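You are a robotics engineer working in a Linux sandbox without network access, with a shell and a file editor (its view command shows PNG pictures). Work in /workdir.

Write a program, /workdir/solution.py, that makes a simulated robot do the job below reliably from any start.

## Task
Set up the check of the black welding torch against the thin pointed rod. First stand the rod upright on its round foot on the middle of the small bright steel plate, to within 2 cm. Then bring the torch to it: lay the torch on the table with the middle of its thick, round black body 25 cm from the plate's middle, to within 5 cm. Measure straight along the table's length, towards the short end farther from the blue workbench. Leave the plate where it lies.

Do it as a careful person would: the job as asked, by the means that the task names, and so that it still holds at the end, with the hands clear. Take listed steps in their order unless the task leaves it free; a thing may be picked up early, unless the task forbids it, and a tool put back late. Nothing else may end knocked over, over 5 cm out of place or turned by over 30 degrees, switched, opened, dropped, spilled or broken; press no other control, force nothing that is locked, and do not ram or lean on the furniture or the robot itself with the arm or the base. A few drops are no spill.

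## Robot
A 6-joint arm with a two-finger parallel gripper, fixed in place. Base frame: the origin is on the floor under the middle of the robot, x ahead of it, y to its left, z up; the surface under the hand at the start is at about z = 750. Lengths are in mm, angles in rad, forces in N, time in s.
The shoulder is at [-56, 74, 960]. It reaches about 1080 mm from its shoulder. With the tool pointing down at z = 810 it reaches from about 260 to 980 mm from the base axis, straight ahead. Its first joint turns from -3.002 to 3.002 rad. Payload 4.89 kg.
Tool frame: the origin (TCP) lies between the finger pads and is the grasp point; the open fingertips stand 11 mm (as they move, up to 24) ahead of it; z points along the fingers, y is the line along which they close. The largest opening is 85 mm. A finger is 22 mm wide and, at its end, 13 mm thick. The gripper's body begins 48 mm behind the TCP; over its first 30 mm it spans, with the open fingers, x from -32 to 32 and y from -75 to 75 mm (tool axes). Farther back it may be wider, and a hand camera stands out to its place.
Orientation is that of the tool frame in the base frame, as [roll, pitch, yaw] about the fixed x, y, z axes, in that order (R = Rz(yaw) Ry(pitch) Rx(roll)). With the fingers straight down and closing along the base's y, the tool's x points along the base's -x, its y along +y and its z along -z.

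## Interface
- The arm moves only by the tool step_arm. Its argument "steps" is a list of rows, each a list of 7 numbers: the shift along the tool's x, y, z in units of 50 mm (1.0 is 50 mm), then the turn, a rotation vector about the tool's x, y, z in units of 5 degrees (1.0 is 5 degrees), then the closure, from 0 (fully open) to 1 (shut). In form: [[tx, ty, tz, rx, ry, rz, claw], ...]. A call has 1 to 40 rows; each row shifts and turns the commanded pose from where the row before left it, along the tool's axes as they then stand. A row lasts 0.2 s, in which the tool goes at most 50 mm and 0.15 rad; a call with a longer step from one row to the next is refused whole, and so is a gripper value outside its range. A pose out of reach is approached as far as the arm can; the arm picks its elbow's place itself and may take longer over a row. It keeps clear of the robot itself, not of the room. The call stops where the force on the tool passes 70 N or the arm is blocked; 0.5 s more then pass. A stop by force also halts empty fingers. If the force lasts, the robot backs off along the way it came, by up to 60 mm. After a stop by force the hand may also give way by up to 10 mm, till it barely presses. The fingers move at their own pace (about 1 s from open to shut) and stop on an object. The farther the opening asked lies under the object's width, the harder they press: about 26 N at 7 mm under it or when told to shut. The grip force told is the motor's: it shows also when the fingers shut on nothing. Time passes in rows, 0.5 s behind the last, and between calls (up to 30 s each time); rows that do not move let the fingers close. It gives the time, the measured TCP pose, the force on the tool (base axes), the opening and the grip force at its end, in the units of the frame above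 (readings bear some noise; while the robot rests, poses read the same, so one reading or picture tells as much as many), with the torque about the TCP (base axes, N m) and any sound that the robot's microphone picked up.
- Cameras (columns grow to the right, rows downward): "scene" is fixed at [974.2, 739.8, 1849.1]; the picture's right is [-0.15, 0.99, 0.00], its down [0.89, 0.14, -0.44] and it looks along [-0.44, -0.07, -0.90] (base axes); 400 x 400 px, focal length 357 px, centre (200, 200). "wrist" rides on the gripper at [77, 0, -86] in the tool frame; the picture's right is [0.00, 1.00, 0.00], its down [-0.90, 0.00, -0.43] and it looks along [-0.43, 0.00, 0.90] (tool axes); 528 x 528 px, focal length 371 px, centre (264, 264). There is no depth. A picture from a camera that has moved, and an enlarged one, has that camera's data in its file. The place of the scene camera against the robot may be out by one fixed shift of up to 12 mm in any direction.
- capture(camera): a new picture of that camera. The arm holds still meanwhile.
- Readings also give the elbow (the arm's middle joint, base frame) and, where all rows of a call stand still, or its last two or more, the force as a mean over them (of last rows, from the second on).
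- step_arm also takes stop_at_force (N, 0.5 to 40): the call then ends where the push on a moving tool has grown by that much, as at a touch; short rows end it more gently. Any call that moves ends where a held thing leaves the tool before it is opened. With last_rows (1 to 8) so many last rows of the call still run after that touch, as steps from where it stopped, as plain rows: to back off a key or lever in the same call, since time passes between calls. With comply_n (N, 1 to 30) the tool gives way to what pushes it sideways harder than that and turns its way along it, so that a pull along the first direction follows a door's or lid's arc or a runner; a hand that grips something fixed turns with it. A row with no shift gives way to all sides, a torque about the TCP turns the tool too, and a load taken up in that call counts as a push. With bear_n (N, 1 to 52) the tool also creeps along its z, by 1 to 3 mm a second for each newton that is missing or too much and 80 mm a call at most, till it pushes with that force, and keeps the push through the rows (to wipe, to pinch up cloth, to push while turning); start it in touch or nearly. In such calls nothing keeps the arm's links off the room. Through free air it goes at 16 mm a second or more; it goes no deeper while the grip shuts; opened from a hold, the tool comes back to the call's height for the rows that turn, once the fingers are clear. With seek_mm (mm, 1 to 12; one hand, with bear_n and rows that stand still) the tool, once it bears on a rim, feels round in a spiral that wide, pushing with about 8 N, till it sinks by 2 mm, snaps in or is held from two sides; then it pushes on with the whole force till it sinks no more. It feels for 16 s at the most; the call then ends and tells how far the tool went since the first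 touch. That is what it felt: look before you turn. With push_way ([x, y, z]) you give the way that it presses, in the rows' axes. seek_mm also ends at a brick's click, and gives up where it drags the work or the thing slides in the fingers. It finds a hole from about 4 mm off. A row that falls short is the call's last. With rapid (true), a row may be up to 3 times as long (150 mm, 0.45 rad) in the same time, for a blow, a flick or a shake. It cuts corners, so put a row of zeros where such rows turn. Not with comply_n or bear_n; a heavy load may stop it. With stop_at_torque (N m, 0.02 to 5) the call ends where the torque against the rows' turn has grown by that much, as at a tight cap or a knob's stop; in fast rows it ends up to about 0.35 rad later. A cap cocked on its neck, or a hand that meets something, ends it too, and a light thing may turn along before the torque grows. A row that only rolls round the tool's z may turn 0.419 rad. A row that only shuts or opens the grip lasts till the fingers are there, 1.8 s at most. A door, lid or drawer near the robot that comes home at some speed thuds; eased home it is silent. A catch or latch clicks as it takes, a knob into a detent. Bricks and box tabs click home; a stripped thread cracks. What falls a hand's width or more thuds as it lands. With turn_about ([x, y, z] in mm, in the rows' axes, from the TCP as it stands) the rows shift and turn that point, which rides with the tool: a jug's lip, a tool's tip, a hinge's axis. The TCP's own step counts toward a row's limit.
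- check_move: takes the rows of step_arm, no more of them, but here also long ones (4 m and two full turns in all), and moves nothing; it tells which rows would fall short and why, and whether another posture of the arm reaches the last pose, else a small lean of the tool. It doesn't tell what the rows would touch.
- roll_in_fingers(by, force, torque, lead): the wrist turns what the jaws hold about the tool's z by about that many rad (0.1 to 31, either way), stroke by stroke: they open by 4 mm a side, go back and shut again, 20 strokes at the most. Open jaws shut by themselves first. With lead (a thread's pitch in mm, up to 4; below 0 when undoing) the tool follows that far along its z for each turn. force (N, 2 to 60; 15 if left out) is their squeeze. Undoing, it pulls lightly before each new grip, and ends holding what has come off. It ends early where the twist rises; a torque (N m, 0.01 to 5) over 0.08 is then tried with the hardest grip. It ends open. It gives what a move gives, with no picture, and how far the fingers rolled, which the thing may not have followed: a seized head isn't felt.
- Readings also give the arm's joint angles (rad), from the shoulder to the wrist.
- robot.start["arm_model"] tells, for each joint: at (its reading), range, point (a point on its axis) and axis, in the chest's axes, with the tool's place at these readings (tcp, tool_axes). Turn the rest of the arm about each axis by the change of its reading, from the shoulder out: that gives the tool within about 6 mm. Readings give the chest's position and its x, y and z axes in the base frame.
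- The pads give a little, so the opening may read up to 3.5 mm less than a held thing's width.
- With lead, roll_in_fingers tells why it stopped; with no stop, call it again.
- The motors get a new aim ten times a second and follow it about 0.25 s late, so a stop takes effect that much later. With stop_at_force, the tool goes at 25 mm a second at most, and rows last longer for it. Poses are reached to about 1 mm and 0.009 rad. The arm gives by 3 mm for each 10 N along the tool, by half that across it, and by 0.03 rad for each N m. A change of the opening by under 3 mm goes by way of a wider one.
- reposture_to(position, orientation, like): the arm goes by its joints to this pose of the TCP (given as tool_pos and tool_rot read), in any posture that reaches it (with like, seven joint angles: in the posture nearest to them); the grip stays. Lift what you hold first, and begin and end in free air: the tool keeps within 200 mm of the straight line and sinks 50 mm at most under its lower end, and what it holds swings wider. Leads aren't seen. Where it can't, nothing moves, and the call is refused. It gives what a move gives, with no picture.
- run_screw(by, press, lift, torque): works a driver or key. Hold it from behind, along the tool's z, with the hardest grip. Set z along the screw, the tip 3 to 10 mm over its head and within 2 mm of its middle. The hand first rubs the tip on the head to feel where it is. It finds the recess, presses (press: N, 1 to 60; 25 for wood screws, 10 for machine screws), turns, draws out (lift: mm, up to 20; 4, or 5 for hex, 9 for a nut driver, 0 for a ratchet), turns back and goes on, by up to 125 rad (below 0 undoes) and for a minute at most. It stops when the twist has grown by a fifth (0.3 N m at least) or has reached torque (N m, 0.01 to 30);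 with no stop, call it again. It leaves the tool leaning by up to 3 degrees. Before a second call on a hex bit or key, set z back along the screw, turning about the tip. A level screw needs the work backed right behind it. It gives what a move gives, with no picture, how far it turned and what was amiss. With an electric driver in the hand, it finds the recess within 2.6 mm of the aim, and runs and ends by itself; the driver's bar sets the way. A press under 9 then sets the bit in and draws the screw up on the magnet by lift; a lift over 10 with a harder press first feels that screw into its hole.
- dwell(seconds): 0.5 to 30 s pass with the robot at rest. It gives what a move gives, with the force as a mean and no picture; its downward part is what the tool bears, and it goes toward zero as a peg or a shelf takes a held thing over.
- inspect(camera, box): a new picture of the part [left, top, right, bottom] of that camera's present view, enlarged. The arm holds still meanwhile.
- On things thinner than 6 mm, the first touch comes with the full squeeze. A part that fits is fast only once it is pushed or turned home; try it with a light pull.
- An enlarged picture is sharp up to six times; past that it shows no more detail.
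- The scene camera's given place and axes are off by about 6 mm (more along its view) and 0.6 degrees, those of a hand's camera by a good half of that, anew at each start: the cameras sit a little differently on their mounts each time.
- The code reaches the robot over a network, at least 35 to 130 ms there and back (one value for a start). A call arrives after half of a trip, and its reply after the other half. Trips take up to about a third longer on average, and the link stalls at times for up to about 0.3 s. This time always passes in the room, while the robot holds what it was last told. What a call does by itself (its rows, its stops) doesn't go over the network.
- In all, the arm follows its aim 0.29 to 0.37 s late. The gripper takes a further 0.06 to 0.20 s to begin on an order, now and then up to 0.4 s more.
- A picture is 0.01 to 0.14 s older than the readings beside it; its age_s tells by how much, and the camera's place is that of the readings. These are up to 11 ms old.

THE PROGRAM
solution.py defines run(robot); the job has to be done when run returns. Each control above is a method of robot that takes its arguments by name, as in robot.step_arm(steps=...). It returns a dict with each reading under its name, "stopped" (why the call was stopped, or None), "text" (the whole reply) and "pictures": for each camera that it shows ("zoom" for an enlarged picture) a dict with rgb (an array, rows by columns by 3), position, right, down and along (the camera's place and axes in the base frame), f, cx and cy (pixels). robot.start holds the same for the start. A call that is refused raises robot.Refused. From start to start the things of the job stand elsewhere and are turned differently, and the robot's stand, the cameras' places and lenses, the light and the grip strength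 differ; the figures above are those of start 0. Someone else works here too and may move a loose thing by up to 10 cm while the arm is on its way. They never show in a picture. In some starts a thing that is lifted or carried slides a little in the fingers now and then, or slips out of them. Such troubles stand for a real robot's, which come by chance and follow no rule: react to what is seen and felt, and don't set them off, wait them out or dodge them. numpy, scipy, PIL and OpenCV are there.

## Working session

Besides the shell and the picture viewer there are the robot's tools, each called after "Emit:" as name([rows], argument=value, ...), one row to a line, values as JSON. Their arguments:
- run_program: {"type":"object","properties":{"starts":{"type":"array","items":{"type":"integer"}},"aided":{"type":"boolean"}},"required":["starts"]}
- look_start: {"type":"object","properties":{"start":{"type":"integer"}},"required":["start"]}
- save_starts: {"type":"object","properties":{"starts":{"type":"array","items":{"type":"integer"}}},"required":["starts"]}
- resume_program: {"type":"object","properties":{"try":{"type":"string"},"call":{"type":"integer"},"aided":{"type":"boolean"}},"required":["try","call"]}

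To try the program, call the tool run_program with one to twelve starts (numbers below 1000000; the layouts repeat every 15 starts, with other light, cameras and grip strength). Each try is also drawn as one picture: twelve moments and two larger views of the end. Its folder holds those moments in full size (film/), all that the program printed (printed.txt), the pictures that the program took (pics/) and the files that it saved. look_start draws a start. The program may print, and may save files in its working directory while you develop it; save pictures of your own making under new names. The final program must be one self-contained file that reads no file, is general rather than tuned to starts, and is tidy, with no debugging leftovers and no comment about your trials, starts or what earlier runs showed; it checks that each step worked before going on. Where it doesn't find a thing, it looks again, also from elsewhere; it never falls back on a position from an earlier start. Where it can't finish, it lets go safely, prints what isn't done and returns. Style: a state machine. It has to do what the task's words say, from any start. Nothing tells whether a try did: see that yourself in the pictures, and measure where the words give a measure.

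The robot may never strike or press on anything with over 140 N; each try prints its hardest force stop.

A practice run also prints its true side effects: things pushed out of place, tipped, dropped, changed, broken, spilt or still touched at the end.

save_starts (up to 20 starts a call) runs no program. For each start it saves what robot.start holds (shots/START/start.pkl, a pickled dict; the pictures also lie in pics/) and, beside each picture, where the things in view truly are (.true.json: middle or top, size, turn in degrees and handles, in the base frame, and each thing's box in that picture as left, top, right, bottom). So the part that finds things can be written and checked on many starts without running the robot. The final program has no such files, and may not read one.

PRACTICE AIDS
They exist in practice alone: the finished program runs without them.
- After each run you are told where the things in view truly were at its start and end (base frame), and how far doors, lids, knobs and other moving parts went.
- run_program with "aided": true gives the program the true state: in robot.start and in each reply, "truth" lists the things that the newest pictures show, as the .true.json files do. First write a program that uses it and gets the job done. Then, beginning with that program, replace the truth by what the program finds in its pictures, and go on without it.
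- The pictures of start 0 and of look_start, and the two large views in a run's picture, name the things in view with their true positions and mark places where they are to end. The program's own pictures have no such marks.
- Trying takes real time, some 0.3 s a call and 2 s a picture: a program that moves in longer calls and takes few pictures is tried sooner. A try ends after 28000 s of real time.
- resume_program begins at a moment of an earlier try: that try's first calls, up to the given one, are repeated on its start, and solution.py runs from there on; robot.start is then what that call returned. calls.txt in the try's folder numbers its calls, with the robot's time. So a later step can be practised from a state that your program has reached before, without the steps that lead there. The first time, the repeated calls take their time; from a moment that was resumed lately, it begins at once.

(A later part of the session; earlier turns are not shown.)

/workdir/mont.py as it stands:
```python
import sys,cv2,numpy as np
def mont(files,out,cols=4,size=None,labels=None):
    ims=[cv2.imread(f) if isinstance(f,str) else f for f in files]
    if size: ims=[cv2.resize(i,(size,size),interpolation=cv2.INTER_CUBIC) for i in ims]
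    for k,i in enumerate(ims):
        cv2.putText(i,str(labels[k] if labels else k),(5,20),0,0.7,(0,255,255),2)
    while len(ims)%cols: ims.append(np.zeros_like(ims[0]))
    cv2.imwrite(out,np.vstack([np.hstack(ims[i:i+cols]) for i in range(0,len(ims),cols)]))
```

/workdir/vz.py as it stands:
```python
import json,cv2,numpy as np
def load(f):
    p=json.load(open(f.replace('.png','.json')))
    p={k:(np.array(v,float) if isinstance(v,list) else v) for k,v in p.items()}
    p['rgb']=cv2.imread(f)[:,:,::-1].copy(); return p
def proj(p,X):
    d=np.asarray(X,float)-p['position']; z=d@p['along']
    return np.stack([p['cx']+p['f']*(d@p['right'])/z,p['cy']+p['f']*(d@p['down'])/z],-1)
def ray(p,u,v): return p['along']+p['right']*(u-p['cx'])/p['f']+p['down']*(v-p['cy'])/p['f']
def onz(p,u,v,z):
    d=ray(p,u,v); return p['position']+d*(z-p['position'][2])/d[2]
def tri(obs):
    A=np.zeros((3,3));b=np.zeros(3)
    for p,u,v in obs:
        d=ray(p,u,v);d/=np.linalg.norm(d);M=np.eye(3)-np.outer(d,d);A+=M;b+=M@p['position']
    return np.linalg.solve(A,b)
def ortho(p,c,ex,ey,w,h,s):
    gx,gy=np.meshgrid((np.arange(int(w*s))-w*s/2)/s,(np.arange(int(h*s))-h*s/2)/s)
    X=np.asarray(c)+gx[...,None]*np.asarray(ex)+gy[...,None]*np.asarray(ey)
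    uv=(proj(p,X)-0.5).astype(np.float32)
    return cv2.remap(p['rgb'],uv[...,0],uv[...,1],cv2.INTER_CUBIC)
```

View /workdir/v/a.png

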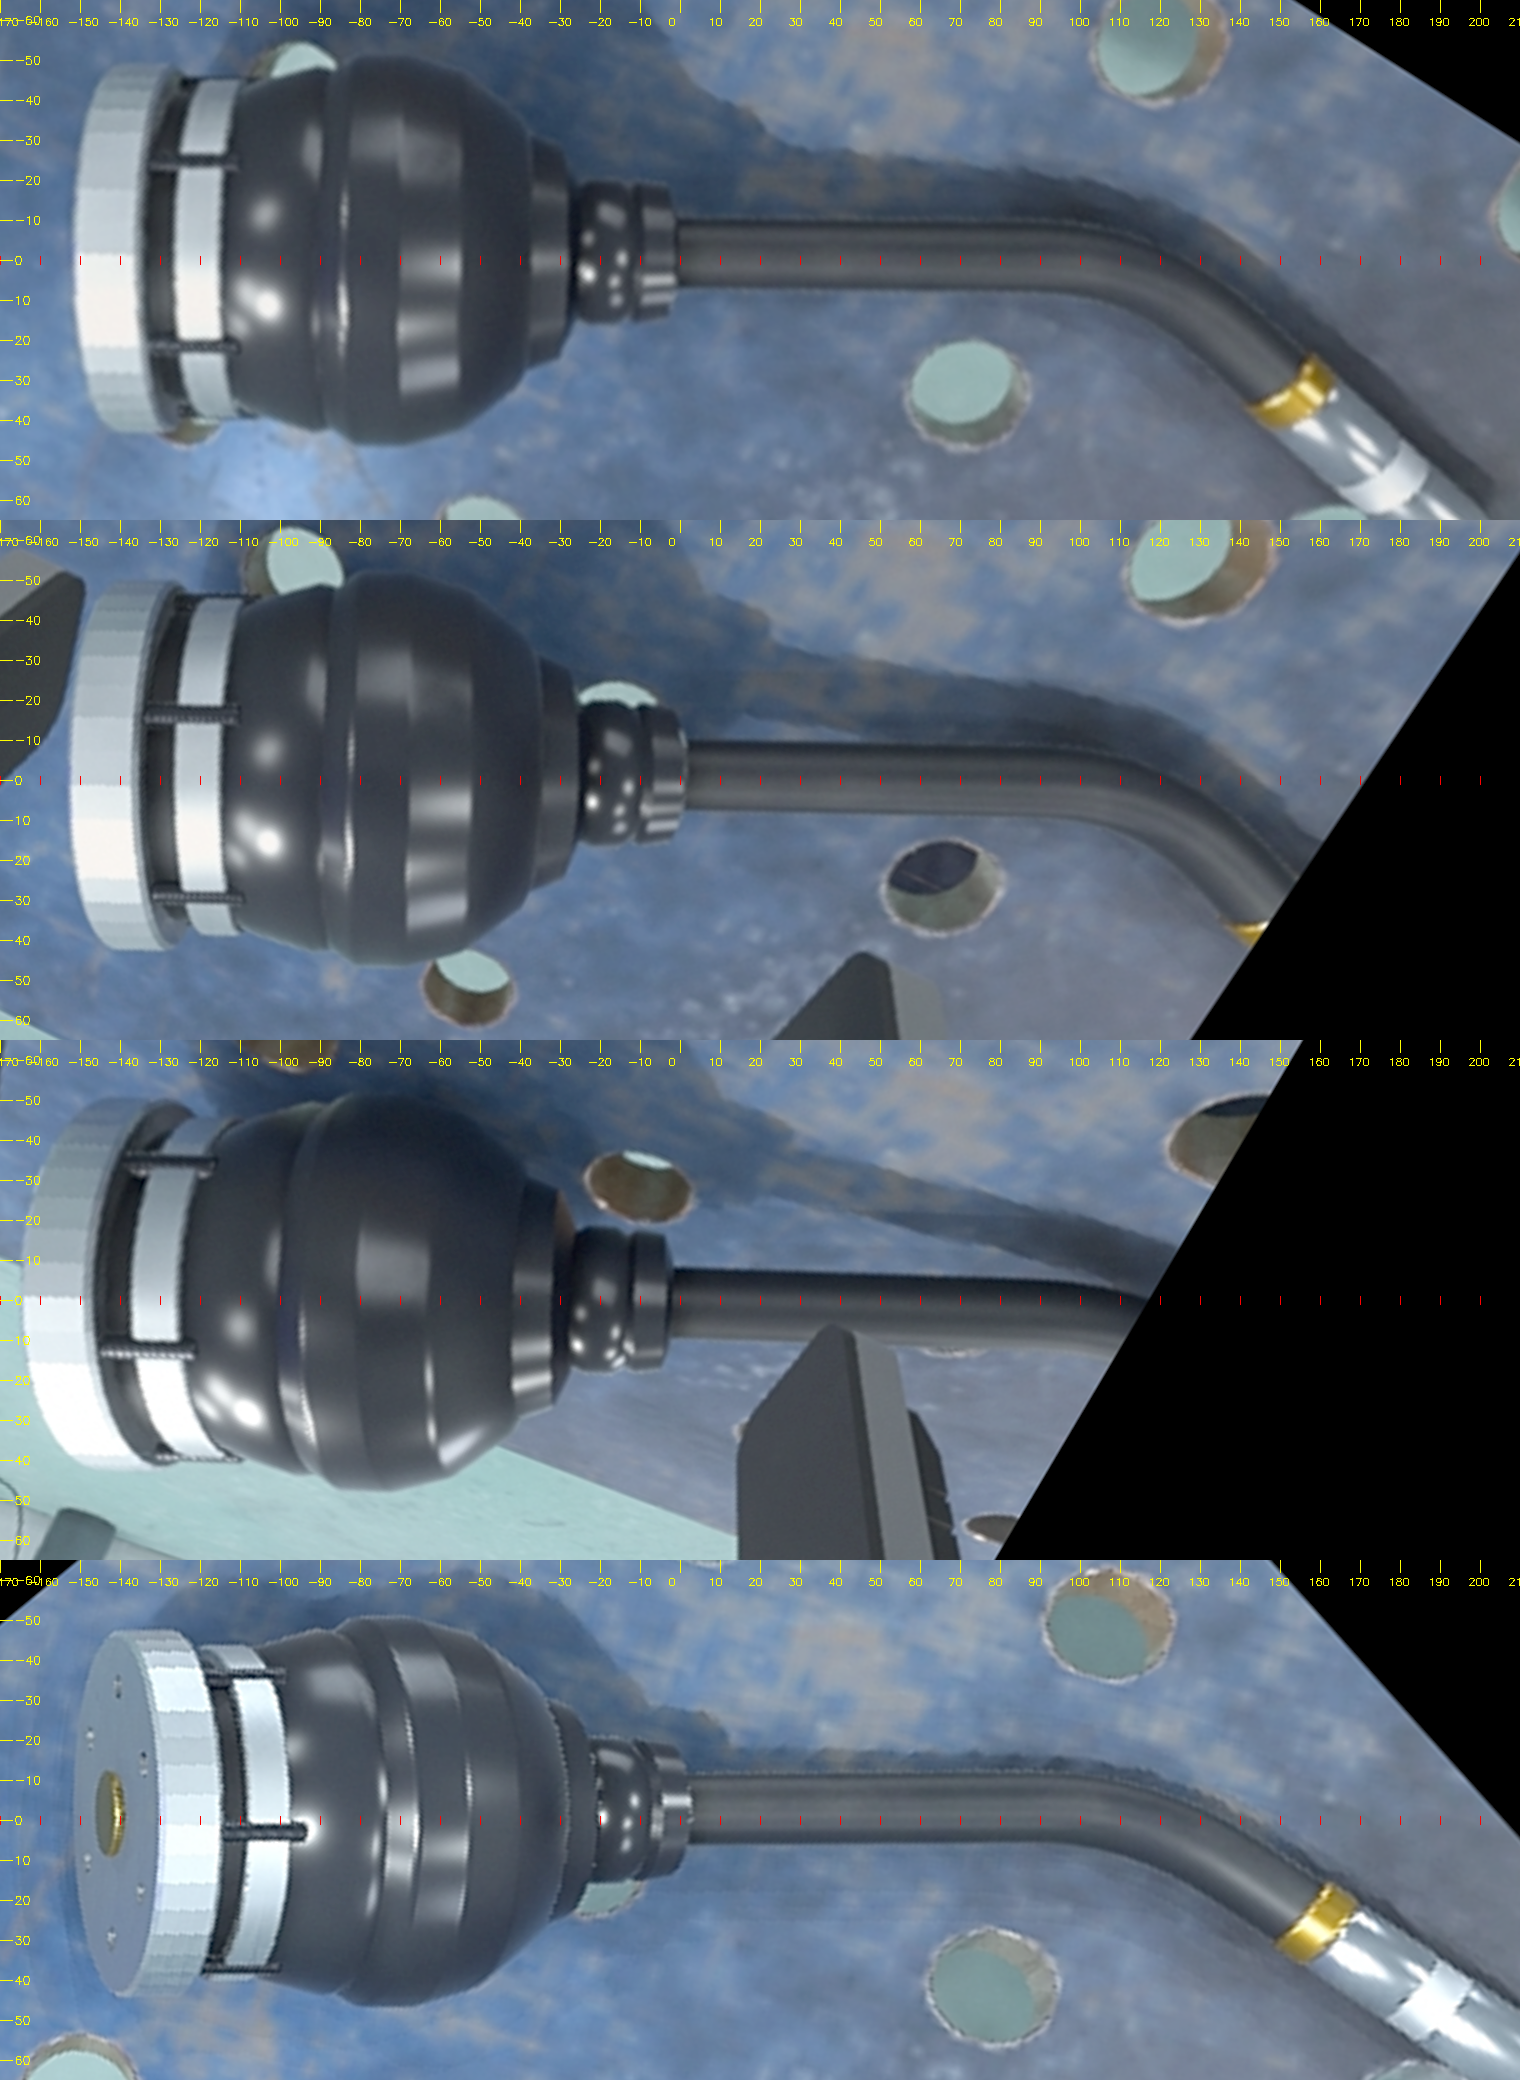

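```bash
cd /workdir; mkdir -p parts; cat > parts/motion.py <<'E'
import itertools
from dataclasses import dataclass, replace

import cv2
import numpy as np
from scipy.optimize import least_squares
from scipy.spatial.transform import Rotation

UP = np.array([0.0, 0.0, 1.0])
FULL_OPENING = 85.0


class Trouble(Exception):
    """A step did not work out."""


def wrap(angle):
    return (angle + np.pi) % (2 * np.pi) - np.pi


def unit(v):
    return v / np.maximum(np.linalg.norm(v, axis=-1, keepdims=True), 1e-9)


def level(heading):
    """The horizontal unit vector(s) of a heading."""
    heading = np.asarray(heading, float)
    return np.stack([np.cos(heading), np.sin(heading), np.zeros_like(heading)], -1)


def bearing(v):
    return np.arctan2(v[..., 1], v[..., 0])


# A hand pose is [x, y, z, heading, lean]: the jaws close horizontally, the camera is on
# the side opposite to the heading, and the fingers lean from straight down towards it.

def hand_pose(point, heading, lean):
    return np.r_[point, heading, lean]


def hand_axes(pose):
    """The tool's axes as matrix columns, for one pose or many."""
    ahead, lean = level(pose[..., 3]), pose[..., 4, None]
    z = np.sin(lean) * ahead - np.cos(lean) * UP
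    y = np.cross(UP, ahead)
    return np.stack([np.cross(y, z), y, z], -1)


def shifted(pose, by):
    return pose + np.r_[by, 0.0, 0.0]


def backed_off(pose, distance):
    return shifted(pose, -distance * hand_axes(pose)[:, 2])


def gaps(balls, others):
    """The least gap of each set of balls (..., K, 4) to the other balls (M, 4)."""
    if not len(others):
        return np.full(balls.shape[:-2], np.inf)
    distance = np.linalg.norm(balls[..., None, :3] - others[:, :3], axis=-1)
    return (distance - balls[..., None, 3] - others[:, 3]).min((-1, -2))


class Body:
    """The arm's geometry: which hand poses it reaches, and the room it takes up there."""

    def __init__(self, start):
        model = start["arm_model"]
        points = np.array(model["point"]) + start["chest position"]
        tcp = np.array(model["tcp"]) + start["chest position"]
        self.ranges = np.array(model["range"])
        self.hub = points[0]
        across, out = np.array(model["axis"][1]), level(model["at"][0])
        tool_z = np.cross(model["axis"][6], [1e-9, 0, 0]) + model["axis"][6]

        def in_plane(a, b):
            return np.hypot((a - b) @ out, (a - b)[2])

        self.upper_arm = in_plane(points[3], points[1])
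        self.forearm = in_plane(points[4], points[3])
        self.offset = (points[5] - self.hub) @ across
        self.hand_length = (tcp - points[5]) @ tool_z
        self.wrist_link = np.linalg.norm(tcp - self.hand_length * tool_z - points[5])
        self.stand = np.array([[*self.hub[:2], self.hub[2] - drop, radius]
                               for drop, radius in ((0, 100), (100, 100), (280, 190))])

    @staticmethod
    def hand_balls(opening):
        """Balls round the gripper and its camera, in tool axes."""
        pad = opening / 2 + 6
        tip = 13 - 13 * (opening / FULL_OPENING) ** 2
        finger = np.array([[0, pad, tip, 12], [0, pad + 2, tip - 16, 14], [0, pad + 8, tip - 36, 20],
                           [0, 48, -72, 32]])
        trunk = [[0, 0, -85, 40], [0, 0, -120, 45], [0, 0, -155, 45], [0, 0, -195, 48],
                 [50, 0, -115, 22], [84, 0, -98, 28]]
        return np.vstack([finger, finger * [1, -1, 1, 1], trunk])

    def solve(self, points, axes, hand_balls):
        """For tool poses (N, 3), (N, 3, 3): the reach to spare in mm (below 0 where there is
        none, or a joint would pass its range), and balls round the hand and round the arm."""
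        x, z = axes[..., 0], axes[..., 2]
        wrist = points - self.hand_length * z
        radius = np.linalg.norm((wrist - self.hub)[:, :2], axis=1)
        pan = bearing(wrist - self.hub) - np.arcsin(np.minimum(self.offset / radius, 1))
        out, across = level(pan), level(pan + np.pi / 2)
        link = unit(np.cross(z, across))
        knuckle = wrist - self.wrist_link * link
        ahead, high = ((knuckle - self.hub) * out).sum(1), knuckle[:, 2] - self.hub[2]
        span, a, b = np.hypot(ahead, high), self.upper_arm, self.forearm
        bend = np.arccos(np.clip((span ** 2 - a * a - b * b) / (2 * a * b), -1, 1))
        lift = np.arctan2(ahead, high) - np.arctan2(b * np.sin(bend), a + b * np.cos(bend))
        pitch = np.arctan2(link[:, 2], (link * out).sum(1)) + lift + bend
        roll = np.arctan2((np.cross(x, link) * z).sum(1), -(x * link).sum(1))
        allowed = (radius > self.offset + 90) & (np.abs((z * across).sum(1)) < 0.94)
        for joint, angle in ((0, pan), (1, lift), (4, pitch), (6, roll)):
            allowed &= (angle > self.ranges[joint, 0] + 0.1) & (angle < self.ranges[joint, 1] - 0.1)
        allowed &= bend < self.ranges[3, 1] - 0.25
        spare = np.where(allowed, 0.996 * (a + b) - span, -1000.0)

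        elbow = self.hub + a * (np.sin(lift)[:, None] * out + np.cos(lift)[:, None] * UP)
        shoulder, forearm_end = self.hub + self.offset * across, knuckle - self.offset * across
        arm = [(wrist, 52), (wrist - 30 * z, 50), (knuckle, 52), (knuckle - 30 * link, 50),
               (knuckle - 70 * across, 50), (forearm_end - 15 * across, 55)]
        arm += [(elbow + t * (forearm_end - elbow), 68 - 25 * t) for t in np.linspace(0, 0.85, 7)]
        arm += [(shoulder + t * (elbow - self.hub), 72) for t in np.linspace(0, 1, 7)]
        arm = np.stack([np.c_[centre, np.full(len(points), size)] for centre, size in arm], 1)
        return spare, carried(hand_balls, points, axes), arm


def carried(balls, points, axes):
    """Balls given in tool axes, at each of the tool poses."""
    centres = points[:, None] + balls[:, :3] @ axes.transpose(0, 2, 1)
    return np.concatenate([centres, np.broadcast_to(balls[:, 3:], centres.shape[:2] + (1,))], -1)


def legs_of(route, step, turn, ease=False):
    """Poses along a route's straight legs, at most step mm and turn rad apart."""
    poses = []
    for a, b in zip(route, route[1:]):
        rows = max(np.linalg.norm((b - a)[:3]) / step, np.linalg.norm((b - a)[3:]) / turn)
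        if rows < 1e-6:
            continue
        count = int(np.ceil(rows * (1.5 if ease else 1)))
        share = np.arange(1, count + 1) / count
        if ease:
            share = share * share * (3 - 2 * share)
        poses += list(a + share[:, None] * (b - a))
    return np.array(poses if poses else [route[-1]])


class Arm:
    """Moves the hand along routes that keep clear of the table and of what is on it."""

    def __init__(self, robot):
        self.robot = robot
        self.body = Body(robot.start)
        self.reading = robot.start
        self.opening = FULL_OPENING      # what the fingers are told
        self.load = np.zeros((0, 4))     # balls round what is held, in tool axes
        self.floor = 750.0               # the table's height

    @property
    def point(self):
        return np.array(self.reading["tool_pos"], float)

    @property
    def axes(self):
        return Rotation.from_euler("xyz", self.reading["tool_rot"]).as_matrix()

    @property
    def pose(self):
        axes = self.axes
        heading = bearing(axes[:, 1]) - np.pi / 2
        return self.unwound(hand_pose(self.point, heading,
                                      np.arctan2(axes[:, 2] @ level(heading), -axes[2, 2])))

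    def outward(self, point):
        return bearing(point - self.body.hub)

    def unwound(self, pose):
        """The same pose with its heading counted from the wrist's mid position."""
        middle = self.outward(pose[:3]) - 0.2
        return hand_pose(pose[:3], middle + wrap(pose[3] - middle), pose[4])

    def balls(self):
        """Balls round the whole robot as it stands."""
        _, hand, arm = self.body.solve(self.point[None], self.axes[None],
                                       self.body.hand_balls(self.reading["opening"]))
        return np.vstack([hand[0], arm[0], self.body.stand])

    def judge(self, poses, obstacles, opening=None, load=None):
        """Per pose: the reach to spare, and the least gap to anything in the way."""
        poses = np.atleast_2d(poses)
        points, axes = poses[:, :3], hand_axes(poses)
        opening = max(self.opening, self.reading["opening"]) if opening is None else opening
        spare, hand, arm = self.body.solve(points, axes, self.body.hand_balls(opening))
        hand = np.concatenate([hand, carried(self.load if load is None else load, points, axes)], 1)
        both = np.concatenate([hand, arm], 1)
        gap = np.minimum(gaps(both, obstacles), gaps(hand, self.body.stand))
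        over_table = (both[..., 2] - both[..., 3]).min(1) - self.floor
        return spare, np.minimum(gap, over_table + 18)

    def route_to(self, goal, obstacles, margin=25.0):
        """The shortest of a family of routes (up, in, round, down) that keeps clear."""
        start, goal = self.pose, self.unwound(goal)
        spare, gap = self.judge([start, goal], obstacles)
        if spare[1] < 0:
            return None
        sideways = np.cross(UP, unit((goal - start)[:3]))
        low = max(start[2], goal[2])

        def via(pose, height, inward):
            point = pose[:3] - inward * level(self.outward(pose[:3]))
            return hand_pose([point[0], point[1], height], *pose[3:])

        routes = [[start, goal]]
        for rise, inward, side in itertools.product((0, 50, 120, 200, 300), (0, 80, 200),
                                                    (0, 90, -90, 180, -180, 320, -320)):
            a, b = via(start, low + rise, inward), via(goal, low + rise, inward)
            routes.append([start, a, shifted((a + b) / 2, side * sideways), b, goal])
        routes.sort(key=lambda r: sum(np.linalg.norm((q - p)[:3] * [1, 1, 2]) for p, q in zip(r, r[1:])))
        for route in routes:
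            poses = legs_of(route, 15, 0.08)
            # A tight start or goal may be left and reached, but nothing gets tighter on the way.
            needed = np.minimum.reduce([np.full(len(poses), margin)] + [
                end_gap - 2 + 0.15 * np.linalg.norm(poses[:, :3] - end[:3], axis=1)
                for end, end_gap in zip((start, goal), gap)])
            way_spare, way_gap = self.judge(poses, obstacles)
            if way_spare.min() >= min(0, spare[0] - 1) and (way_gap >= needed).all():
                return route
        return None

    def follow(self, poses, **options):
        """Runs through the poses, one a row. Returns why it stopped short, or None."""
        closure = 1 - self.opening / FULL_OPENING
        for first in range(0, len(poses), 40):
            point, axes, rows = self.point, self.axes, []
            for pose in poses[first:first + 40]:
                turn = Rotation.from_matrix(axes.T @ hand_axes(pose)).as_rotvec(degrees=True)
                rows.append([*(axes.T @ (pose[:3] - point) / 50), *(turn / 5), closure])
                point, axes = pose[:3], hand_axes(pose)
            self.reading = self.robot.step_arm(steps=np.array(rows).tolist(), **options)
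            if self.reading["stopped"]:
                return self.reading["stopped"]
        return None

    def go(self, goal, obstacles):
        """Travels to the goal, gently if something is held."""
        route = self.route_to(goal, obstacles)
        if route is None:
            raise Trouble("there is no clear way for the arm")
        step, turn = (28, 0.07) if len(self.load) else (45, 0.12)
        stopped = self.follow(legs_of(route, step, turn, ease=len(self.load) > 0))
        if stopped:
            raise Trouble(f"the arm stopped on its way ({stopped})")
        if np.linalg.norm(self.point - goal[:3]) > 12:
            raise Trouble("the arm fell short of its goal")

    def slide(self, goal, step, touch=None):
        """A straight move. With touch (N) it ends at a contact. Returns why it stopped, or None."""
        poses = legs_of([self.pose, self.unwound(goal)], step, 0.05)
        return self.follow(poses, **({"stop_at_force": touch} if touch else {}))

    def set_fingers(self, opening):
        self.opening = opening
        self.reading = self.robot.step_arm(steps=[[0, 0, 0, 0, 0, 0, 1 - opening / FULL_OPENING]])
        return self.reading["opening"]

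    def weigh(self):
        """The mean downward pull on the resting hand."""
        self.reading = self.robot.dwell(seconds=0.8)
        return -self.reading["mean force"][2]
E
cat > parts/proto.py <<'E'

TORCH_BALLS = np.array([[-128,0,58,50],[-100,0,53,45],[-70,0,47,49],[-35,0,40,31],[-12,0,36,19]]+[[s,0,33.8-0.194*s,10] for s in (15,35,55,75,95)]+[[115,-4,12,10],[135,-17,11,10],[154,-35,12,11],[173,-52,11,11],[190,-67,11,11]],float)
def placed(b,o,h):
    c,s=np.cos(h),np.sin(h)
    return np.c_[b[:,:3]@np.array([[c,s,0],[-s,c,0],[0,0,1]])+o,b[:,3]]
ROD_BALLS=np.array([[0,0,20,20]]+[[0,0,z,7] for z in range(45,140,11)],float)
TUBE_BALLS=np.array([[0,0,z,30] for z in (15,45,78)],float)
def in_hand(b,pose):
    return np.c_[(b[:,:3]-pose[:3])@hand_axes(pose),b[:,3]]
def run(robot):
    arm=Arm(robot); W={}
    def note(r,tag=''):
        for t in r['truth']:
            n=t['name'].split()[-1]; c=np.array(t.get('centre',t.get('top')),float)
            if n in W and (np.linalg.norm(c-W[n][0])>3 or abs(t.get('tilt',0)-W[n][2])>2) and n!='nozzle': print(f'   [{r.get("clock")}] {tag} {n} {W[n][0]}->{c} yaw {t["yaw"]} tilt {t.get("tilt")} tcp {arm.point}')
            W[n]=(c,np.radians(t['yaw']),t.get('tilt',0))
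    def look(tag=''):
        r=robot.capture(camera='wrist'); r['clock']=arm.reading['clock']; note(r,tag); print('look',tag,np.round(arm.pose,2))
    def zoom(X,half=160,tag=''):
        s=robot.start['pictures']['scene']; d=np.array(X)-s['position']; z=d@s['along']
        u,v=s['cx']+s['f']*(d@s['right'])/z,s['cy']+s['f']*(d@s['down'])/z; h=max(34,int(half*s['f']/z))
        u,v=int(np.clip(u,h,400-h)),int(np.clip(v,h,400-h))
        r=robot.inspect(camera='scene',box=[u-h,v-h,u+h,v+h]); r['clock']=arm.reading['clock']; note(r,tag)
    note(robot.start)
    def torch():
        c,y,_=W['torch']; o=placed(np.array([[-2.2,-37.2,0,0]]),c,y-np.radians(26))[0,:3]; o[2]=750
        return o,y+np.radians(131.3)
    def obst(*skip):
        o=[np.zeros((0,4))]
        if 'torch' not in skip: o.append(placed(TORCH_BALLS,*torch()))
        if 'rod' not in skip: o.append(placed(ROD_BALLS,W['rod'][0]-[0,0,69],0))
        if 'tube' not in skip and 'offcut' in W: o.append(placed(TUBE_BALLS,W['offcut'][0]-[0,0,50],0))
        return np.vstack(o)
    C,ty,_=W['top']; ax=level(ty)
    side=level(arm.outward(C)); side=unit(side-(side@ax)*ax)
    out=bearing(side)
    near=C-((C-arm.body.hub)@ax)*ax*0.5
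    views=[(near+ax*50,1180,ty,50,'endA'),(C+ax*230-side*120,1200,out-0.6,-8,'A'),(near-side*100,1200,out,-5,'mid'),(C-ax*230-side*120,1200,out+0.6,-8,'B'),(near-ax*50,1180,ty+np.pi,50,'endB')]
    for p,z,h,l,tag in views:
        pose=hand_pose([p[0],p[1],z],h,np.radians(l))
        for k in range(30):
            if arm.judge(pose,obst())[0][0]>30: break
            pose=shifted(pose,-15*level(arm.outward(pose[:3])))
        arm.go(pose,obst()); look(tag)
        if tag in('endA','endB'): zoom(C+ax*280*(1 if tag=='endB' else -1),430,tag)
    # rod
    def rod_plan():
        best=None
        foot=W['rod'][0]-[0,0,69]; goal=W['plate'][0]+[0,0,5]
        for lean in np.radians([10,25,40,50,56,62]):
            sc=[]
            for p,fw in ((foot,45),(goal,45)):
                opts=[]
                for dh in np.radians([0,-15,15,-35,35,-60,60,-90,90]):
                    g=hand_pose(p+[0,0,105],arm.outward(p)+dh,lean); g=backed_off(g,6)
                    sp,gap=arm.judge([g,backed_off(g,60),backed_off(g,120),shifted(g,[0,0,35])],obst('rod'),opening=fw)
                    opts.append((min(sp.min(),90 if p is goal else 30)+min(gap.min(),50)*2-abs(dh)*8-(1000 if sp.min()<0 or gap.min()<10 else 0),sp.min(),gap.min(),g))
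                sc.append(max(opts,key=lambda o:o[0]))
            s=sc[0][0]+sc[1][0]-lean*10
            if best is None or s>best[0]: best=(s,sc)
        print('rodplan',[(round(o[1]),round(o[2]),np.round(o[3],2)) for o in best[1]])
        return best[1][0][3],best[1][1][3]
    g,pl=rod_plan()
    for attempt in range(3):
        arm.opening=FULL_OPENING
        g,pl=rod_plan(); r0=W['rod'][0].copy()
        arm.go(backed_off(g,120),obst()); look('prerod'); zoom(W['rod'][0],120,'prerod')
        if np.linalg.norm(W['rod'][0]-r0)<4: break
    arm.opening=45
    print('approach',arm.slide(backed_off(g,50),25)); look('rod50')
    print('approach',arm.slide(g,5,touch=6),np.round(arm.pose-arm.unwound(g),3)); look('rod0')
    print('grip',arm.set_fingers(0),arm.reading['finger_force'],arm.weigh())
    arm.load=in_hand(placed(ROD_BALLS,W['rod'][0]-[0,0,69],0),arm.pose)
    print('lift',arm.slide(shifted(g,[0,0,35]),7),arm.weigh(),arm.reading['opening']); look('rodlift')
    try:
        arm.go(shifted(pl,35*UP-110*level(pl[3])),obst('rod')); look('preplate'); zoom(W['plate'][0],160,'preplate')
        _,pl2=rod_plan(); pl=hand_pose(backed_off(hand_pose(W['plate'][0]+[0,0,110],pl2[3],pl[4]),6)[:3],pl2[3],pl[4])
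        arm.go(shifted(pl,[0,0,25]),obst('rod')); look('overplate'); print(np.round(arm.pose-pl,3),arm.reading['joint angles'])
        print('down',arm.slide(shifted(pl,[0,0,-8]),1.5,touch=4),np.round(arm.pose-pl,3),arm.weigh())
    except Trouble as e:
        print('TROUBLE',e,arm.reading['text']); robot.dwell(seconds=2); look('lost'); zoom(arm.point-[0,0,100],200,'lost'); return
    arm.set_fingers(45); arm.load=np.zeros((0,4))
    print(arm.slide(backed_off(arm.pose,120),15)); look('rodplaced'); zoom(W['plate'][0],160,'rodplaced')
    print('ROD',W['rod'],W['plate'])
    # torch
    lean=np.radians(-54)
    def grasp(o,h): return hand_pose(o+level(h)*4+[0,0,31],h,lean)
    for attempt in range(3):
        o,h=torch(); g=grasp(o,h); arm.opening=FULL_OPENING
        arm.go(hand_pose(o+level(h)*30+[0,0,230],h,np.radians(-25)),obst()); look('torchtop'); zoom(o+[0,0,40],220,'torchtop')
        if np.linalg.norm(torch()[0]-o)>4: continue
        arm.opening=62
        arm.go(shifted(backed_off(g,25),[0,0,75]),obst()); look('torchpre')
        if np.linalg.norm(torch()[0]-o)<4: break
    print('approach',arm.slide(g,5,touch=8),np.round(arm.pose-arm.unwound(g),3)); look('torch0')
    print('grip',arm.set_fingers(0),arm.reading['finger_force'],arm.weigh())
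    arm.load=in_hand(placed(TORCH_BALLS,o,h),arm.pose)
    print('lift',arm.slide(shifted(g,[0,0,35]),5),arm.weigh(),arm.reading['opening'],arm.reading['ft_torque']); look('torchlift')
    away=ax if ax@(o-C)>0 else -ax
    mid=W['plate'][0]*[1,1,0]+[0,0,750]+250*away
    opts=[]
    for dh in np.radians(np.arange(-180,180,10)):
        h2=h+dh; o2=mid+72*level(h2); g2=grasp(o2,h2); b=placed(TORCH_BALLS,o2,h2)
        sp,gap=arm.judge([g2,shifted(g2,[0,0,35]),shifted(backed_off(g2,25),[0,0,75])],obst('torch'),opening=62,load=np.zeros((0,4)))
        loc=np.abs((b[:,:2]-W['plate'][0][:2])@np.array([level(W['plate'][1])[:2],level(W['plate'][1]+np.pi/2)[:2]]).T)
        pg=(np.linalg.norm(np.maximum(loc-[75,50],0),axis=1)-b[:,3]).min()
        loc=np.abs((b[:,:2]-C[:2])@np.array([ax[:2],side[:2]]).T); eg=([580,380]-loc).min()
        og=gaps(b,obst('torch'))
        opts.append((min(pg,og,eg,45)*3-abs(dh)*20-(1000 if sp.min()<10 or gap.min()<15 else 0),dh,pg,og,eg,sp.min(),gap.min(),g2))
    best=max(opts,key=lambda o:o[0]); g2=best[-1]; print('torchplan',np.round(best[:-1],2))
    try:
        arm.go(shifted(g2,[0,0,35]),obst('torch')); print(arm.weigh(),arm.reading['opening'],arm.reading['ft_torque']); look('torchover'); zoom(mid,260,'torchover')
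        print('down',arm.slide(shifted(g2,[0,0,-5]),2,touch=10),np.round(arm.pose-arm.unwound(g2),3),arm.weigh(),arm.reading['ft_torque'])
    except Trouble as e:
        print('TROUBLE',e,arm.reading['text']); robot.dwell(seconds=2); look('lost'); zoom(arm.point,260,'lost'); return
    arm.set_fingers(62); arm.load=np.zeros((0,4))
    print(arm.slide(shifted(backed_off(arm.pose,25),[0,0,75]),15))
    arm.opening=FULL_OPENING
    arm.go(hand_pose(g2[:3]+level(g2[3])*26+[0,0,200],g2[3],np.radians(-25)),obst('torch')); look('end'); zoom(mid,300,'end')
    o,h=torch(); print('RESULT rod',np.round(W['rod'][0]-W['plate'][0]),W['rod'][2],'torch',np.round(o-72*level(h)-(W['plate'][0]+250*away)),W['torch'][2])
E
cat parts/motion.py parts/proto.py > solution.py
python3 - <<'E'
import pickle,numpy as np,cv2,sys
sys.path.insert(0,'/workdir')
import solution as S
from vz import proj
from mont import mont
ims=[]
class R: pass
for i in (1,4,7,12,13,5):
    r=R(); r.start=pickle.load(open(f'/workdir/shots/{i}/start.pkl','rb')); a=S.Arm(r)
    p=r.start['pictures']['scene']; im=cv2.resize(p['rgb'][:,:,::-1].copy(),None,fx=1.5,fy=1.5)
    for b in a.balls():
        d=(b[:3]-p['position'])@p['along']
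        cv2.circle(im,tuple((proj(p,b[:3])*1.5).astype(int)),int(b[3]*p['f']/d*1.5),(0,0,255),1)
    ims.append(im)
print(vars(a.body))
mont(ims,'/workdir/v/a.png',3)
E
```

```text
{'ranges': array([[-2.96706,  2.96706],
       [-1.65806,  1.95477],
       [ 0.     ,  0.     ],
       [ 0.03491,  2.86234],
       [-1.15192,  4.76475],
       [-2.96706,  2.96706],
       [-3.05433,  3.05433]]), 'hub': array([ 59.9,   0. , 960. ]), 'upper_arm': np.float64(425.010177743176), 'forearm': np.float64(392.0347049342923), 'offset': np.float64(133.98223000000002), 'hand_length': np.float64(242.09999990030013), 'wrist_link': np.float64(100.00465013325493), 'stand': array([[ 59.9,   0. , 960. , 100. ],
       [ 59.9,   0. , 860. , 100. ],
       [ 59.9,   0. , 680. , 190. ]])}
```

View /workdir/v/a.png

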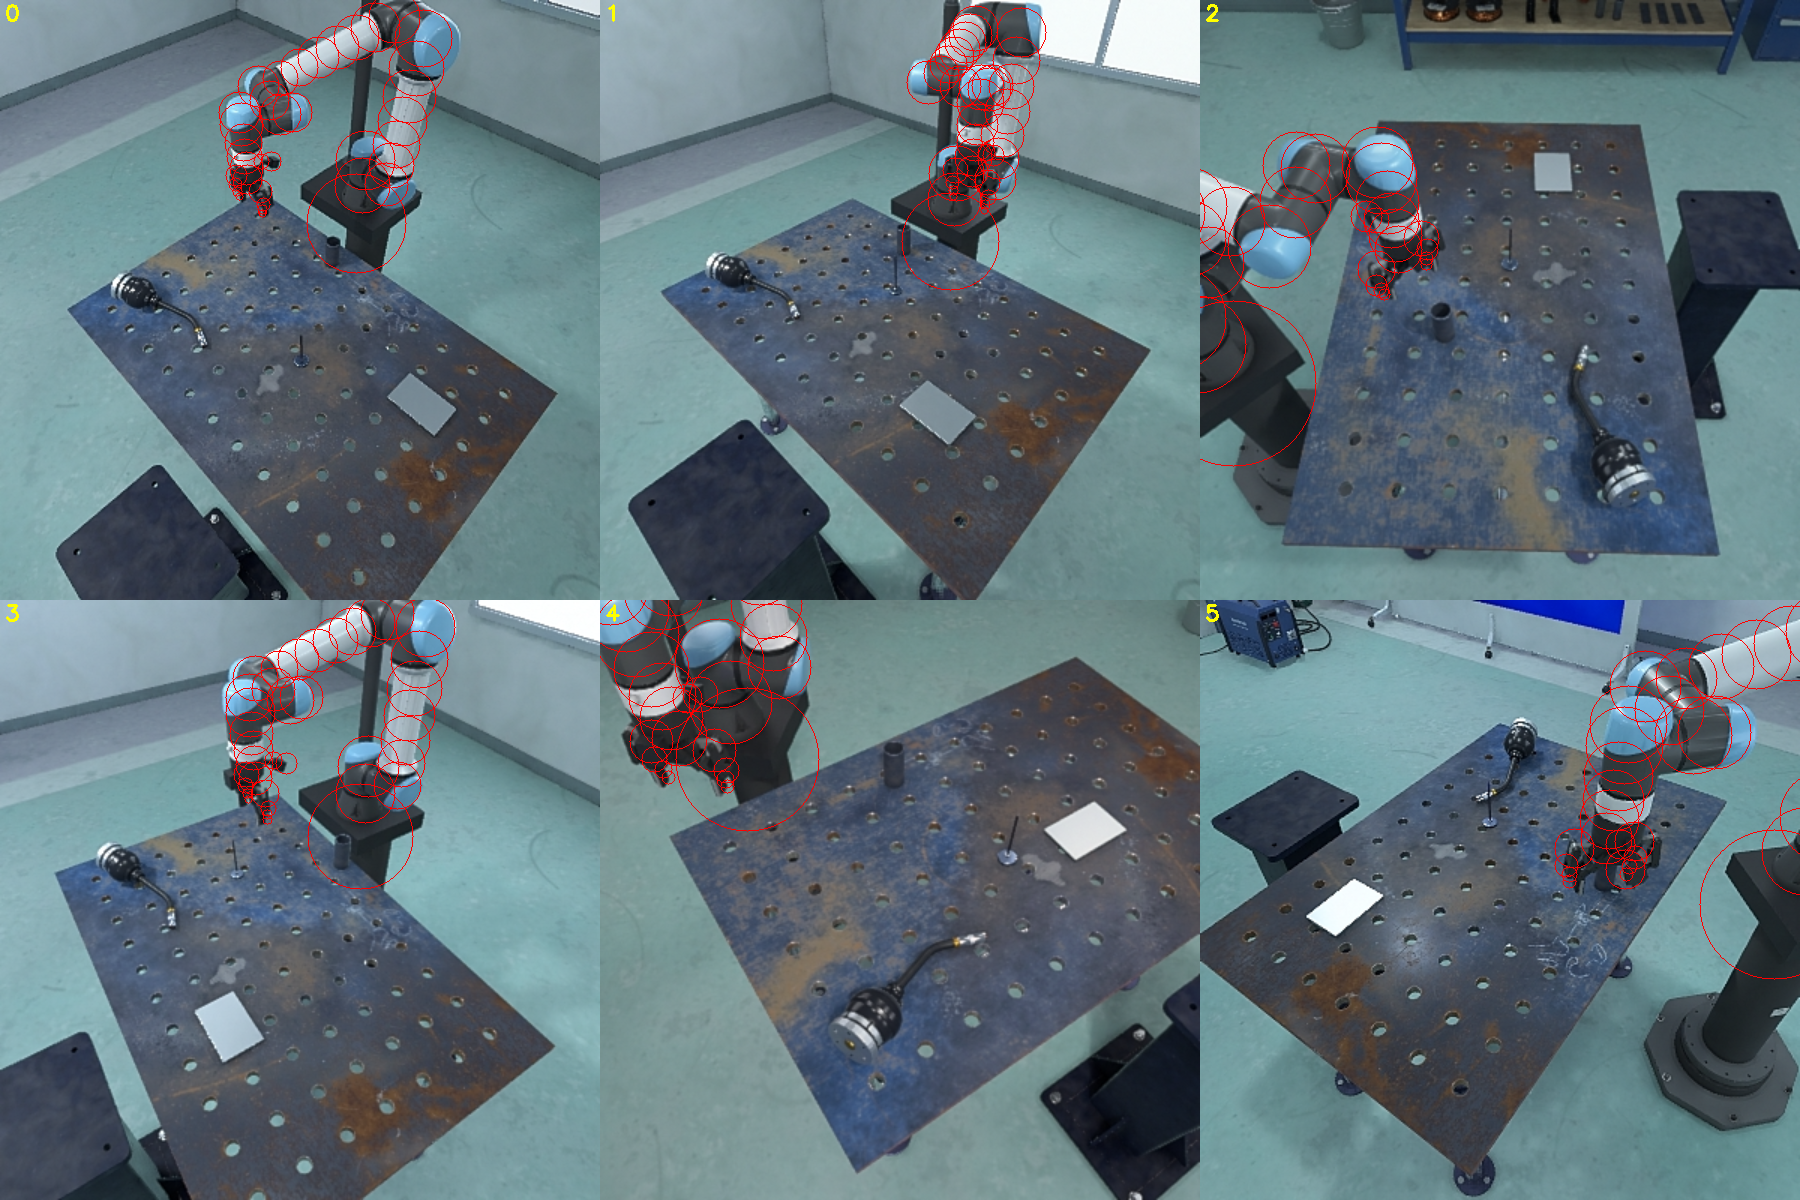

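Emit:
run_program(starts=[0,5,8], aided=true)

```text
start 0: the program ran to its end; ended at 88 s after 58 calls; force stops 0; side effects: none; picture: runs/010_start0/film.png
truly, at the start (base frame, mm): thin pointed rod middle [390.0, 683.0, 819.0], turned -45.0 degrees; bright test plate middle [209.0, 1025.0, 755.0], turned -45.0 degrees; welding torch middle [695.0, 604.0, 789.0], turned 26.0 degrees; welding table top top [283.0, 707.0, 750.0], turned -45.0 degrees; tube offcut middle [223.0, 435.0, 800.0], turned -45.0 degrees
truly, at the end (base frame, mm): thin pointed rod middle [209.0, 1025.0, 829.0], turned -62.0 degrees; bright test plate middle [209.0, 1024.0, 755.0], turned -45.0 degrees; welding torch middle [302.0, 885.0, 789.0], turned 46.0 degrees; welding table top top [283.0, 707.0, 750.0], turned -45.0 degrees; gas nozzle middle [142.0, 910.0, 761.0], turned 46.0 degrees
08]
approach None [-0.949  0.129  1.383 -0.004 -0.002]
look rod0 [389.9  677.9  859.2    1.73   1.08]
grip 5.6 23.5 -0.46
lift None 0.79 5.6
   [28.8] rodlift rod [390. 683. 819.]->[390. 682. 848.] yaw -45.0 tilt 1 tcp [391.5 677.4 893.3]
look rodlift [391.5  677.4  893.3    1.73   1.08]
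   [33.4] preplate rod [390. 682. 848.]->[191. 916. 858.] yaw -62.0 tilt 1 tcp [190.4 910.9 903.3]
look preplate [190.4  910.9  903.3    1.43   1.08]
rodplan [(167, 56, array([190.25, 910.76, 896.82,   1.43,   1.08])), (52, 27, array([ 208.24, 1019.76,  867.82,    1.43,    1.08]))]
   [35.9] overplate rod [191. 916. 858.]->[ 210. 1024.  847.] yaw -62.0 tilt 1 tcp [ 208.9 1018.6  893.1]
look overplate [ 208.9  1018.6   893.1     1.43    1.08]
[ 6.6200e-01 -1.1570e+00  2.5283e+01 -1.0000e-03  2.0000e-03] [1.262, 1.26, 0.0, 0.763, 3.101, 1.428, -0.077]
down stopped in row 14: the force on the tool changed by as much as was asked; the commanded pose now lies on the row's line, as far along as the tool got [ 3.620e-01 -1.570e-01  6.683e+00 -3.000e-03 -0.000e+00] 0.46
None
   [45.0] rodplaced rod [ 210. 1024.  847.]->[ 209. 1025.  829.] yaw -62.0 tilt 1 tcp [192.7 915.7 929.9]
look rodplaced [192.7  915.7  929.9    1.42   1.08]
ROD (array([ 209., 1025.,  829.]), np.float64(-1.0821041362364843), 1) (array([ 209., 1024.,  755.]), np.float64(-0.7853981633974483), 0)
look torchtop [ 6.658e+02  5.783e+02  9.817e+02  2.740e+00 -4.300e-01]
look torchpre [671.4  574.5  869.4    2.75  -0.94]
approach None [-1.01   1.156 -0.4    0.    -0.002]
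look torch0 [688.1  569.5  780.6    2.75  -0.94]
grip 35.2 25.2 -0.26
lift None 13.22 35.2 [0.28, 0.75, -0.02]
   [66.7] torchlift torch [695. 604. 789.]->[697. 602. 825.] yaw 26.0 tilt 88 tcp [689.6 567.7 815.5]
look torchlift [689.6  567.7  815.5    2.75  -0.94]
torchplan [128.02   0.35  65.21  98.43 170.48  57.36  33.42]
12.81 35.2 [-0.03, 0.83, 0.0]
   [74.3] torchover torch [697. 602. 825.]->[305. 887. 824.] yaw 46.0 tilt 88 tcp [309.  852.1 814.2]
look torchover [309.   852.1  814.2    3.1   -0.94]
down stopped in row 19: the force on the tool changed by as much as was asked; the commanded pose now lies on the row's line, as far along as the tool got [ 6.390e-01 -1.003e+00  4.400e+00 -2.000e-03 -2.700e-02] 8.54 [0.01, 0.42, -0.01]
None
   [87.8] end torch [305. 887. 824.]->[302. 885. 789.] yaw 46.0 tilt 92 tcp [285.  851.8 977.6]
look end [ 2.850e+02  8.518e+02  9.776e+02  3.090e+00 -4.400e-01]
RESULT rod [ 0.  1. 74.] 1 torch [-1. -1. -5.] 92

start 5: the program crashed; ended at 82 s after 55 calls; force stops 0; side effects: none; picture: runs/010_start5/film.png
truly, at the start (base frame, mm): thin pointed rod middle [441.0, 684.0, 819.0], turned 130.0 degrees; bright test plate middle [189.0, 1063.0, 755.0], turned -45.0 degrees; welding torch middle [695.0, 604.0, 789.0], turned 26.0 degrees; welding table top top [283.0, 707.0, 750.0], turned -45.0 degrees; tube offcut middle [159.0, 449.0, 800.0], turned -45.0 degrees
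truly, at the end (base frame, mm): thin pointed rod middle [189.0, 1062.0, 829.0], turned 153.0 degrees; bright test plate middle [189.0, 1063.0, 755.0], turned -45.0 degrees; welding torch middle [278.0, 926.0, 789.0], turned 46.0 degrees; welding table top top [283.0, 707.0, 750.0], turned -45.0 degrees; gas nozzle middle [118.0, 950.0, 761.0], turned 46.0 degrees
903.4    1.45   1.08]
rodplan [(133, 58, array([173.37, 946.74, 897.82,   1.45,   1.08])), (17, 28, array([ 188.36, 1057.74,  867.82,    1.45,    1.08]))]
   [37.3] overplate rod [174. 952. 859.]->[ 189. 1061.  848.] yaw 153.0 tilt 1 tcp [ 188.9 1056.3  892.9]
look overplate [ 188.9  1056.3   892.9     1.45    1.08]
[ 0.539 -1.441 25.083  0.    -0.   ] [1.292, 1.393, 0.0, 0.482, 2.951, 1.429, -0.075]
down stopped in row 16: the force on the tool changed by as much as was asked; the commanded pose now lies on the row's line, as far along as the tool got [ 2.390e-01 -1.410e-01  5.483e+00  1.000e-03  2.000e-03] 0.17
None
   [46.6] rodplaced rod [ 189. 1061.  848.]->[ 189. 1062.  829.] yaw 153.0 tilt 1 tcp [177.1 951.5 929.3]
look rodplaced [177.1  951.5  929.3    1.45   1.08]
ROD (array([ 189., 1062.,  829.]), np.float64(2.670353755551324), 1) (array([ 189., 1063.,  755.]), np.float64(-0.7853981633974483), 0)
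look torchtop [ 6.636e+02  5.793e+02  9.816e+02  2.740e+00 -4.300e-01]
look torchpre [672.5  575.8  871.5    2.75  -0.95]
approach None [ 0.69   0.656 -0.8    0.002 -0.007]
look torch0 [689.8  569.   780.2    2.75  -0.95]
grip 35.6 25.8 -0.25
lift None 12.77 35.6 [0.25, 0.74, 0.01]
   [63.6] torchlift torch [695. 604. 789.]->[695. 604. 826.] yaw 25.0 tilt 87 tcp [689.1 568.6 815.3]
look torchlift [689.1  568.6  815.3    2.74  -0.94]
torchplan [128.02   0.35  65.21  96.92 157.05  20.37  33.42]
12.75 35.6 [-0.05, 0.73, 0.02]
   [71.5] torchover torch [695. 604. 826.]->[281. 922. 825.] yaw 46.0 tilt 88 tcp [287.3 887.3 814.8]
look torchover [287.3  887.3  814.8    3.1   -0.95]
down stopped in row 19: the force on the tool changed by as much as was asked; the commanded pose now lies on the row's line, as far along as the tool got [-1.361e+00  3.970e-01  4.300e+00 -3.000e-03 -1.600e-02] 7.6 [-0.04, 0.43, 0.01]
None
Traceback (most recent call last):
  File "solution.py", line 393, in run
    arm.go(hand_pose(g2[:3]+level(g2[3])*26+[0,0,200],g2[3],np.radians(-25)),obst('torch')); look('end'); zoom(mid,300,'end')
    ~~~~~~^^^^^^^^^^^^^^^^^^^^^^^^^^^^^^^^^^^^^^^^^^^^^^^^^^^^^^^^^^^^^^^^^^^^^^^^^^^^^^^^^
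  File "solution.py", line 253, in go
    raise Trouble("there is no clear way for the arm")
<run_path>.Trouble: there is no clear way for the arm

start 8: the program ran to its end; ended at 87 s after 58 calls; force stops 0; side effects: none; picture: runs/010_start8/film.png
truly, at the start (base frame, mm): thin pointed rod middle [398.0, 85.0, 819.0], turned -137.0 degrees; bright test plate middle [415.0, 578.0, 755.0], turned -90.0 degrees; welding torch middle [819.0, -114.0, 789.0], turned -19.0 degrees; welding table top top [600.0, 250.0, 750.0], turned -90.0 degrees; tube offcut middle [265.0, 100.0, 800.0], turned -90.0 degrees
truly, at the end (base frame, mm): thin pointed rod middle [417.0, 579.0, 829.0], turned -107.0 degrees; bright test plate middle [415.0, 578.0, 755.0], turned -90.0 degrees; welding torch middle [382.0, 419.0, 789.0], turned 2.0 degrees; welding table top top [600.0, 250.0, 750.0], turned -90.0 degrees; gas nozzle middle [285.0, 548.0, 761.0], turned 2.0 degrees; tube offcut middle [265.0, 100.0, 800.0], turned -90.0 degrees
700e-01]
grip 5.5 31.8 0.02
lift None 1.02 5.5
   [30.9] rodlift rod [398.  85. 819.]->[399.  87. 847.] yaw -137.0 tilt 1 tcp [396.3  85.  895.9]
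look rodlift [3.963e+02 8.500e+01 8.959e+02 5.100e-01 1.800e-01]
   [36.0] preplate rod [399.  87. 847.]->[359. 486. 853.] yaw -107.0 tilt 0 tcp [358.  483.3 905.8]
look preplate [3.580e+02 4.833e+02 9.058e+02 1.020e+00 1.700e-01]
rodplan [(509, 72, array([3.5566e+02, 4.8184e+02, 8.9286e+02, 7.6000e-01, 8.7000e-01])), (409, 48, array([412.59, 574.08, 868.86,   1.02,   0.87]))]
   [38.4] overplate rod [359. 485. 853.]->[416. 580. 844.] yaw -107.0 tilt 0 tcp [415.  577.8 897. ]
look overplate [4.150e+02 5.778e+02 8.970e+02 1.020e+00 1.700e-01]
[ 5.4500e-01  6.8800e-01  2.6091e+01 -1.0000e-03 -2.0000e-03] [0.808, 0.483, 0.0, 1.677, 2.33, 1.536, -0.209]
down stopped in row 11: the force on the tool changed by as much as was asked; the commanded pose now lies on the row's line, as far along as the tool got [ 6.4500e-01 -3.1200e-01  1.0791e+01 -1.0000e-03 -1.0000e-03] 1.61
None
   [46.4] rodplaced rod [416. 580. 844.]->[417. 579. 829.] yaw -107.0 tilt 0 tcp [ 402.8  559.2 1000.3]
look rodplaced [4.0280e+02 5.5920e+02 1.0003e+03 1.0200e+00 1.7000e-01]
ROD (array([417., 579., 829.]), np.float64(-1.8675022996339325), 0) (array([415., 578., 755.]), np.float64(-1.5707963267948966), 0)
look torchtop [ 7.797e+02 -1.095e+02  9.757e+02  1.960e+00 -4.300e-01]
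look torchpre [ 782.1  -118.1   870.1     1.96   -0.95]
approach None [-1.122  0.048  1.7   -0.     0.005]
look torch0 [ 788.5  -135.    782.7     1.96   -0.94]
grip 35.8 32.8 -0.24
lift None 12.72 35.8 [0.67, 0.3, 0.0]
   [66.2] torchlift torch [ 819. -114.  789.]->[ 819. -116.  824.] yaw -20.0 tilt 87 tcp [ 789.2 -135.6  815.2]
look torchlift [ 789.2  -135.6   815.2     1.96   -0.94]
torchplan [128.02   0.35  65.21  99.73  68.23 346.21  33.42]
12.55 35.8 [0.59, 0.55, -0.04]
   [75.7] torchover torch [ 819. -116.  824.]->[386. 413. 823.] yaw 1.0 tilt 87 tcp [364.6 384.7 814.5]
look torchover [364.6  384.7  814.5    2.31  -0.94]
down stopped in row 17: the force on the tool changed by as much as was asked; the commanded pose now lies on the row's line, as far along as the tool got [ 3.490e-01  1.988e+00  7.800e+00  3.000e-03 -2.000e-02] 10.39 [0.39, 0.36, 0.17]
None
   [87.0] end torch [386. 413. 823.]->[382. 419. 789.] yaw 2.0 tilt 92 tcp [346.7 403.2 981. ]
look end [ 3.467e+02  4.032e+02  9.810e+02  2.300e+00 -4.400e-01]
RESULT rod [ 2.  1. 74.] 0 torch [-1.  6. -5.] 92
```

```bash
cd /workdir; python3 - <<'E'
s=open('parts/proto.py').read()
s=s.replace("""    arm.go(hand_pose(g2[:3]+level(g2[3])*26+[0,0,200],g2[3],np.radians(-25)),obst('torch')); look('end')""","""    arm.go(inreach(hand_pose(g2[:3]+level(g2[3])*26+[0,0,200],g2[3],np.radians(-25))),obst('torch')); look('end')""")
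s=s.replace("arm.go(hand_pose(o+level(h)*30+[0,0,230],h,np.radians(-25)),obst())","arm.go(inreach(hand_pose(o+level(h)*30+[0,0,230],h,np.radians(-25))),obst())")
s=s.replace("    C,ty,_=W['top']","""    def inreach(pose):
        for k in range(30):
            if arm.judge(pose,obst())[0][0]>20: break
            pose=shifted(pose,-15*level(arm.outward(pose[:3])))
        return pose
    C,ty,_=W['top']""")
s=s.replace("""arm.weigh(),arm.reading['ft_torque'])
    except Trouble as e:
        print('TROUBLE',e,arm.reading['text']); robot.dwell(seconds=2); look('lost'); zoom(arm.point,260""","""arm.weigh(),arm.reading['ft_torque'])
        for k in range(8):
            arm.slide(shifted(arm.pose,[0,0,-2]),1); w=arm.weigh(); print('  lower',np.round(arm.pose-arm.unwound(g2),3)[2:],w,arm.reading['mean force'],arm.reading['ft_torque'])
            if w<1.5: break
    except Trouble as e:
        print('TROUBLE',e,arm.reading['text']); robot.dwell(seconds=2); look('lost'); zoom(arm.point,260""")
s=s.replace("def run(robot):\n","def run(robot):\n    np.set_printoptions(suppress=True,linewidth=200)\n    import pickle; pickle.dump(robot.start,open('start.pkl','wb'))\n    log=[]\n    try: run2(robot,log)\n    finally:\n        pickle.dump(log,open('log.pkl','wb')); print('\\n'*1+'.'*1500)\ndef run2(robot,log):\n")
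s=s.replace("""note(r,tag); print('look'""","""note(r,tag); log.append((tag,r['pictures']['wrist'],arm.reading,r['truth'])); print('look'""")
s=s.replace("""v+h]); r['clock']=arm.reading['clock']; note(r,tag)""","""v+h]); r['clock']=arm.reading['clock']; note(r,tag); log.append((tag+'_zoom',r['pictures']['zoom'],arm.reading,r['truth']))""")
s=s.replace("; print('\\n'*1+'.'*1500)","")
open('parts/proto.py','w').write(s)
E
cat parts/motion.py parts/proto.py > solution.py
```

```text
(no output)
```

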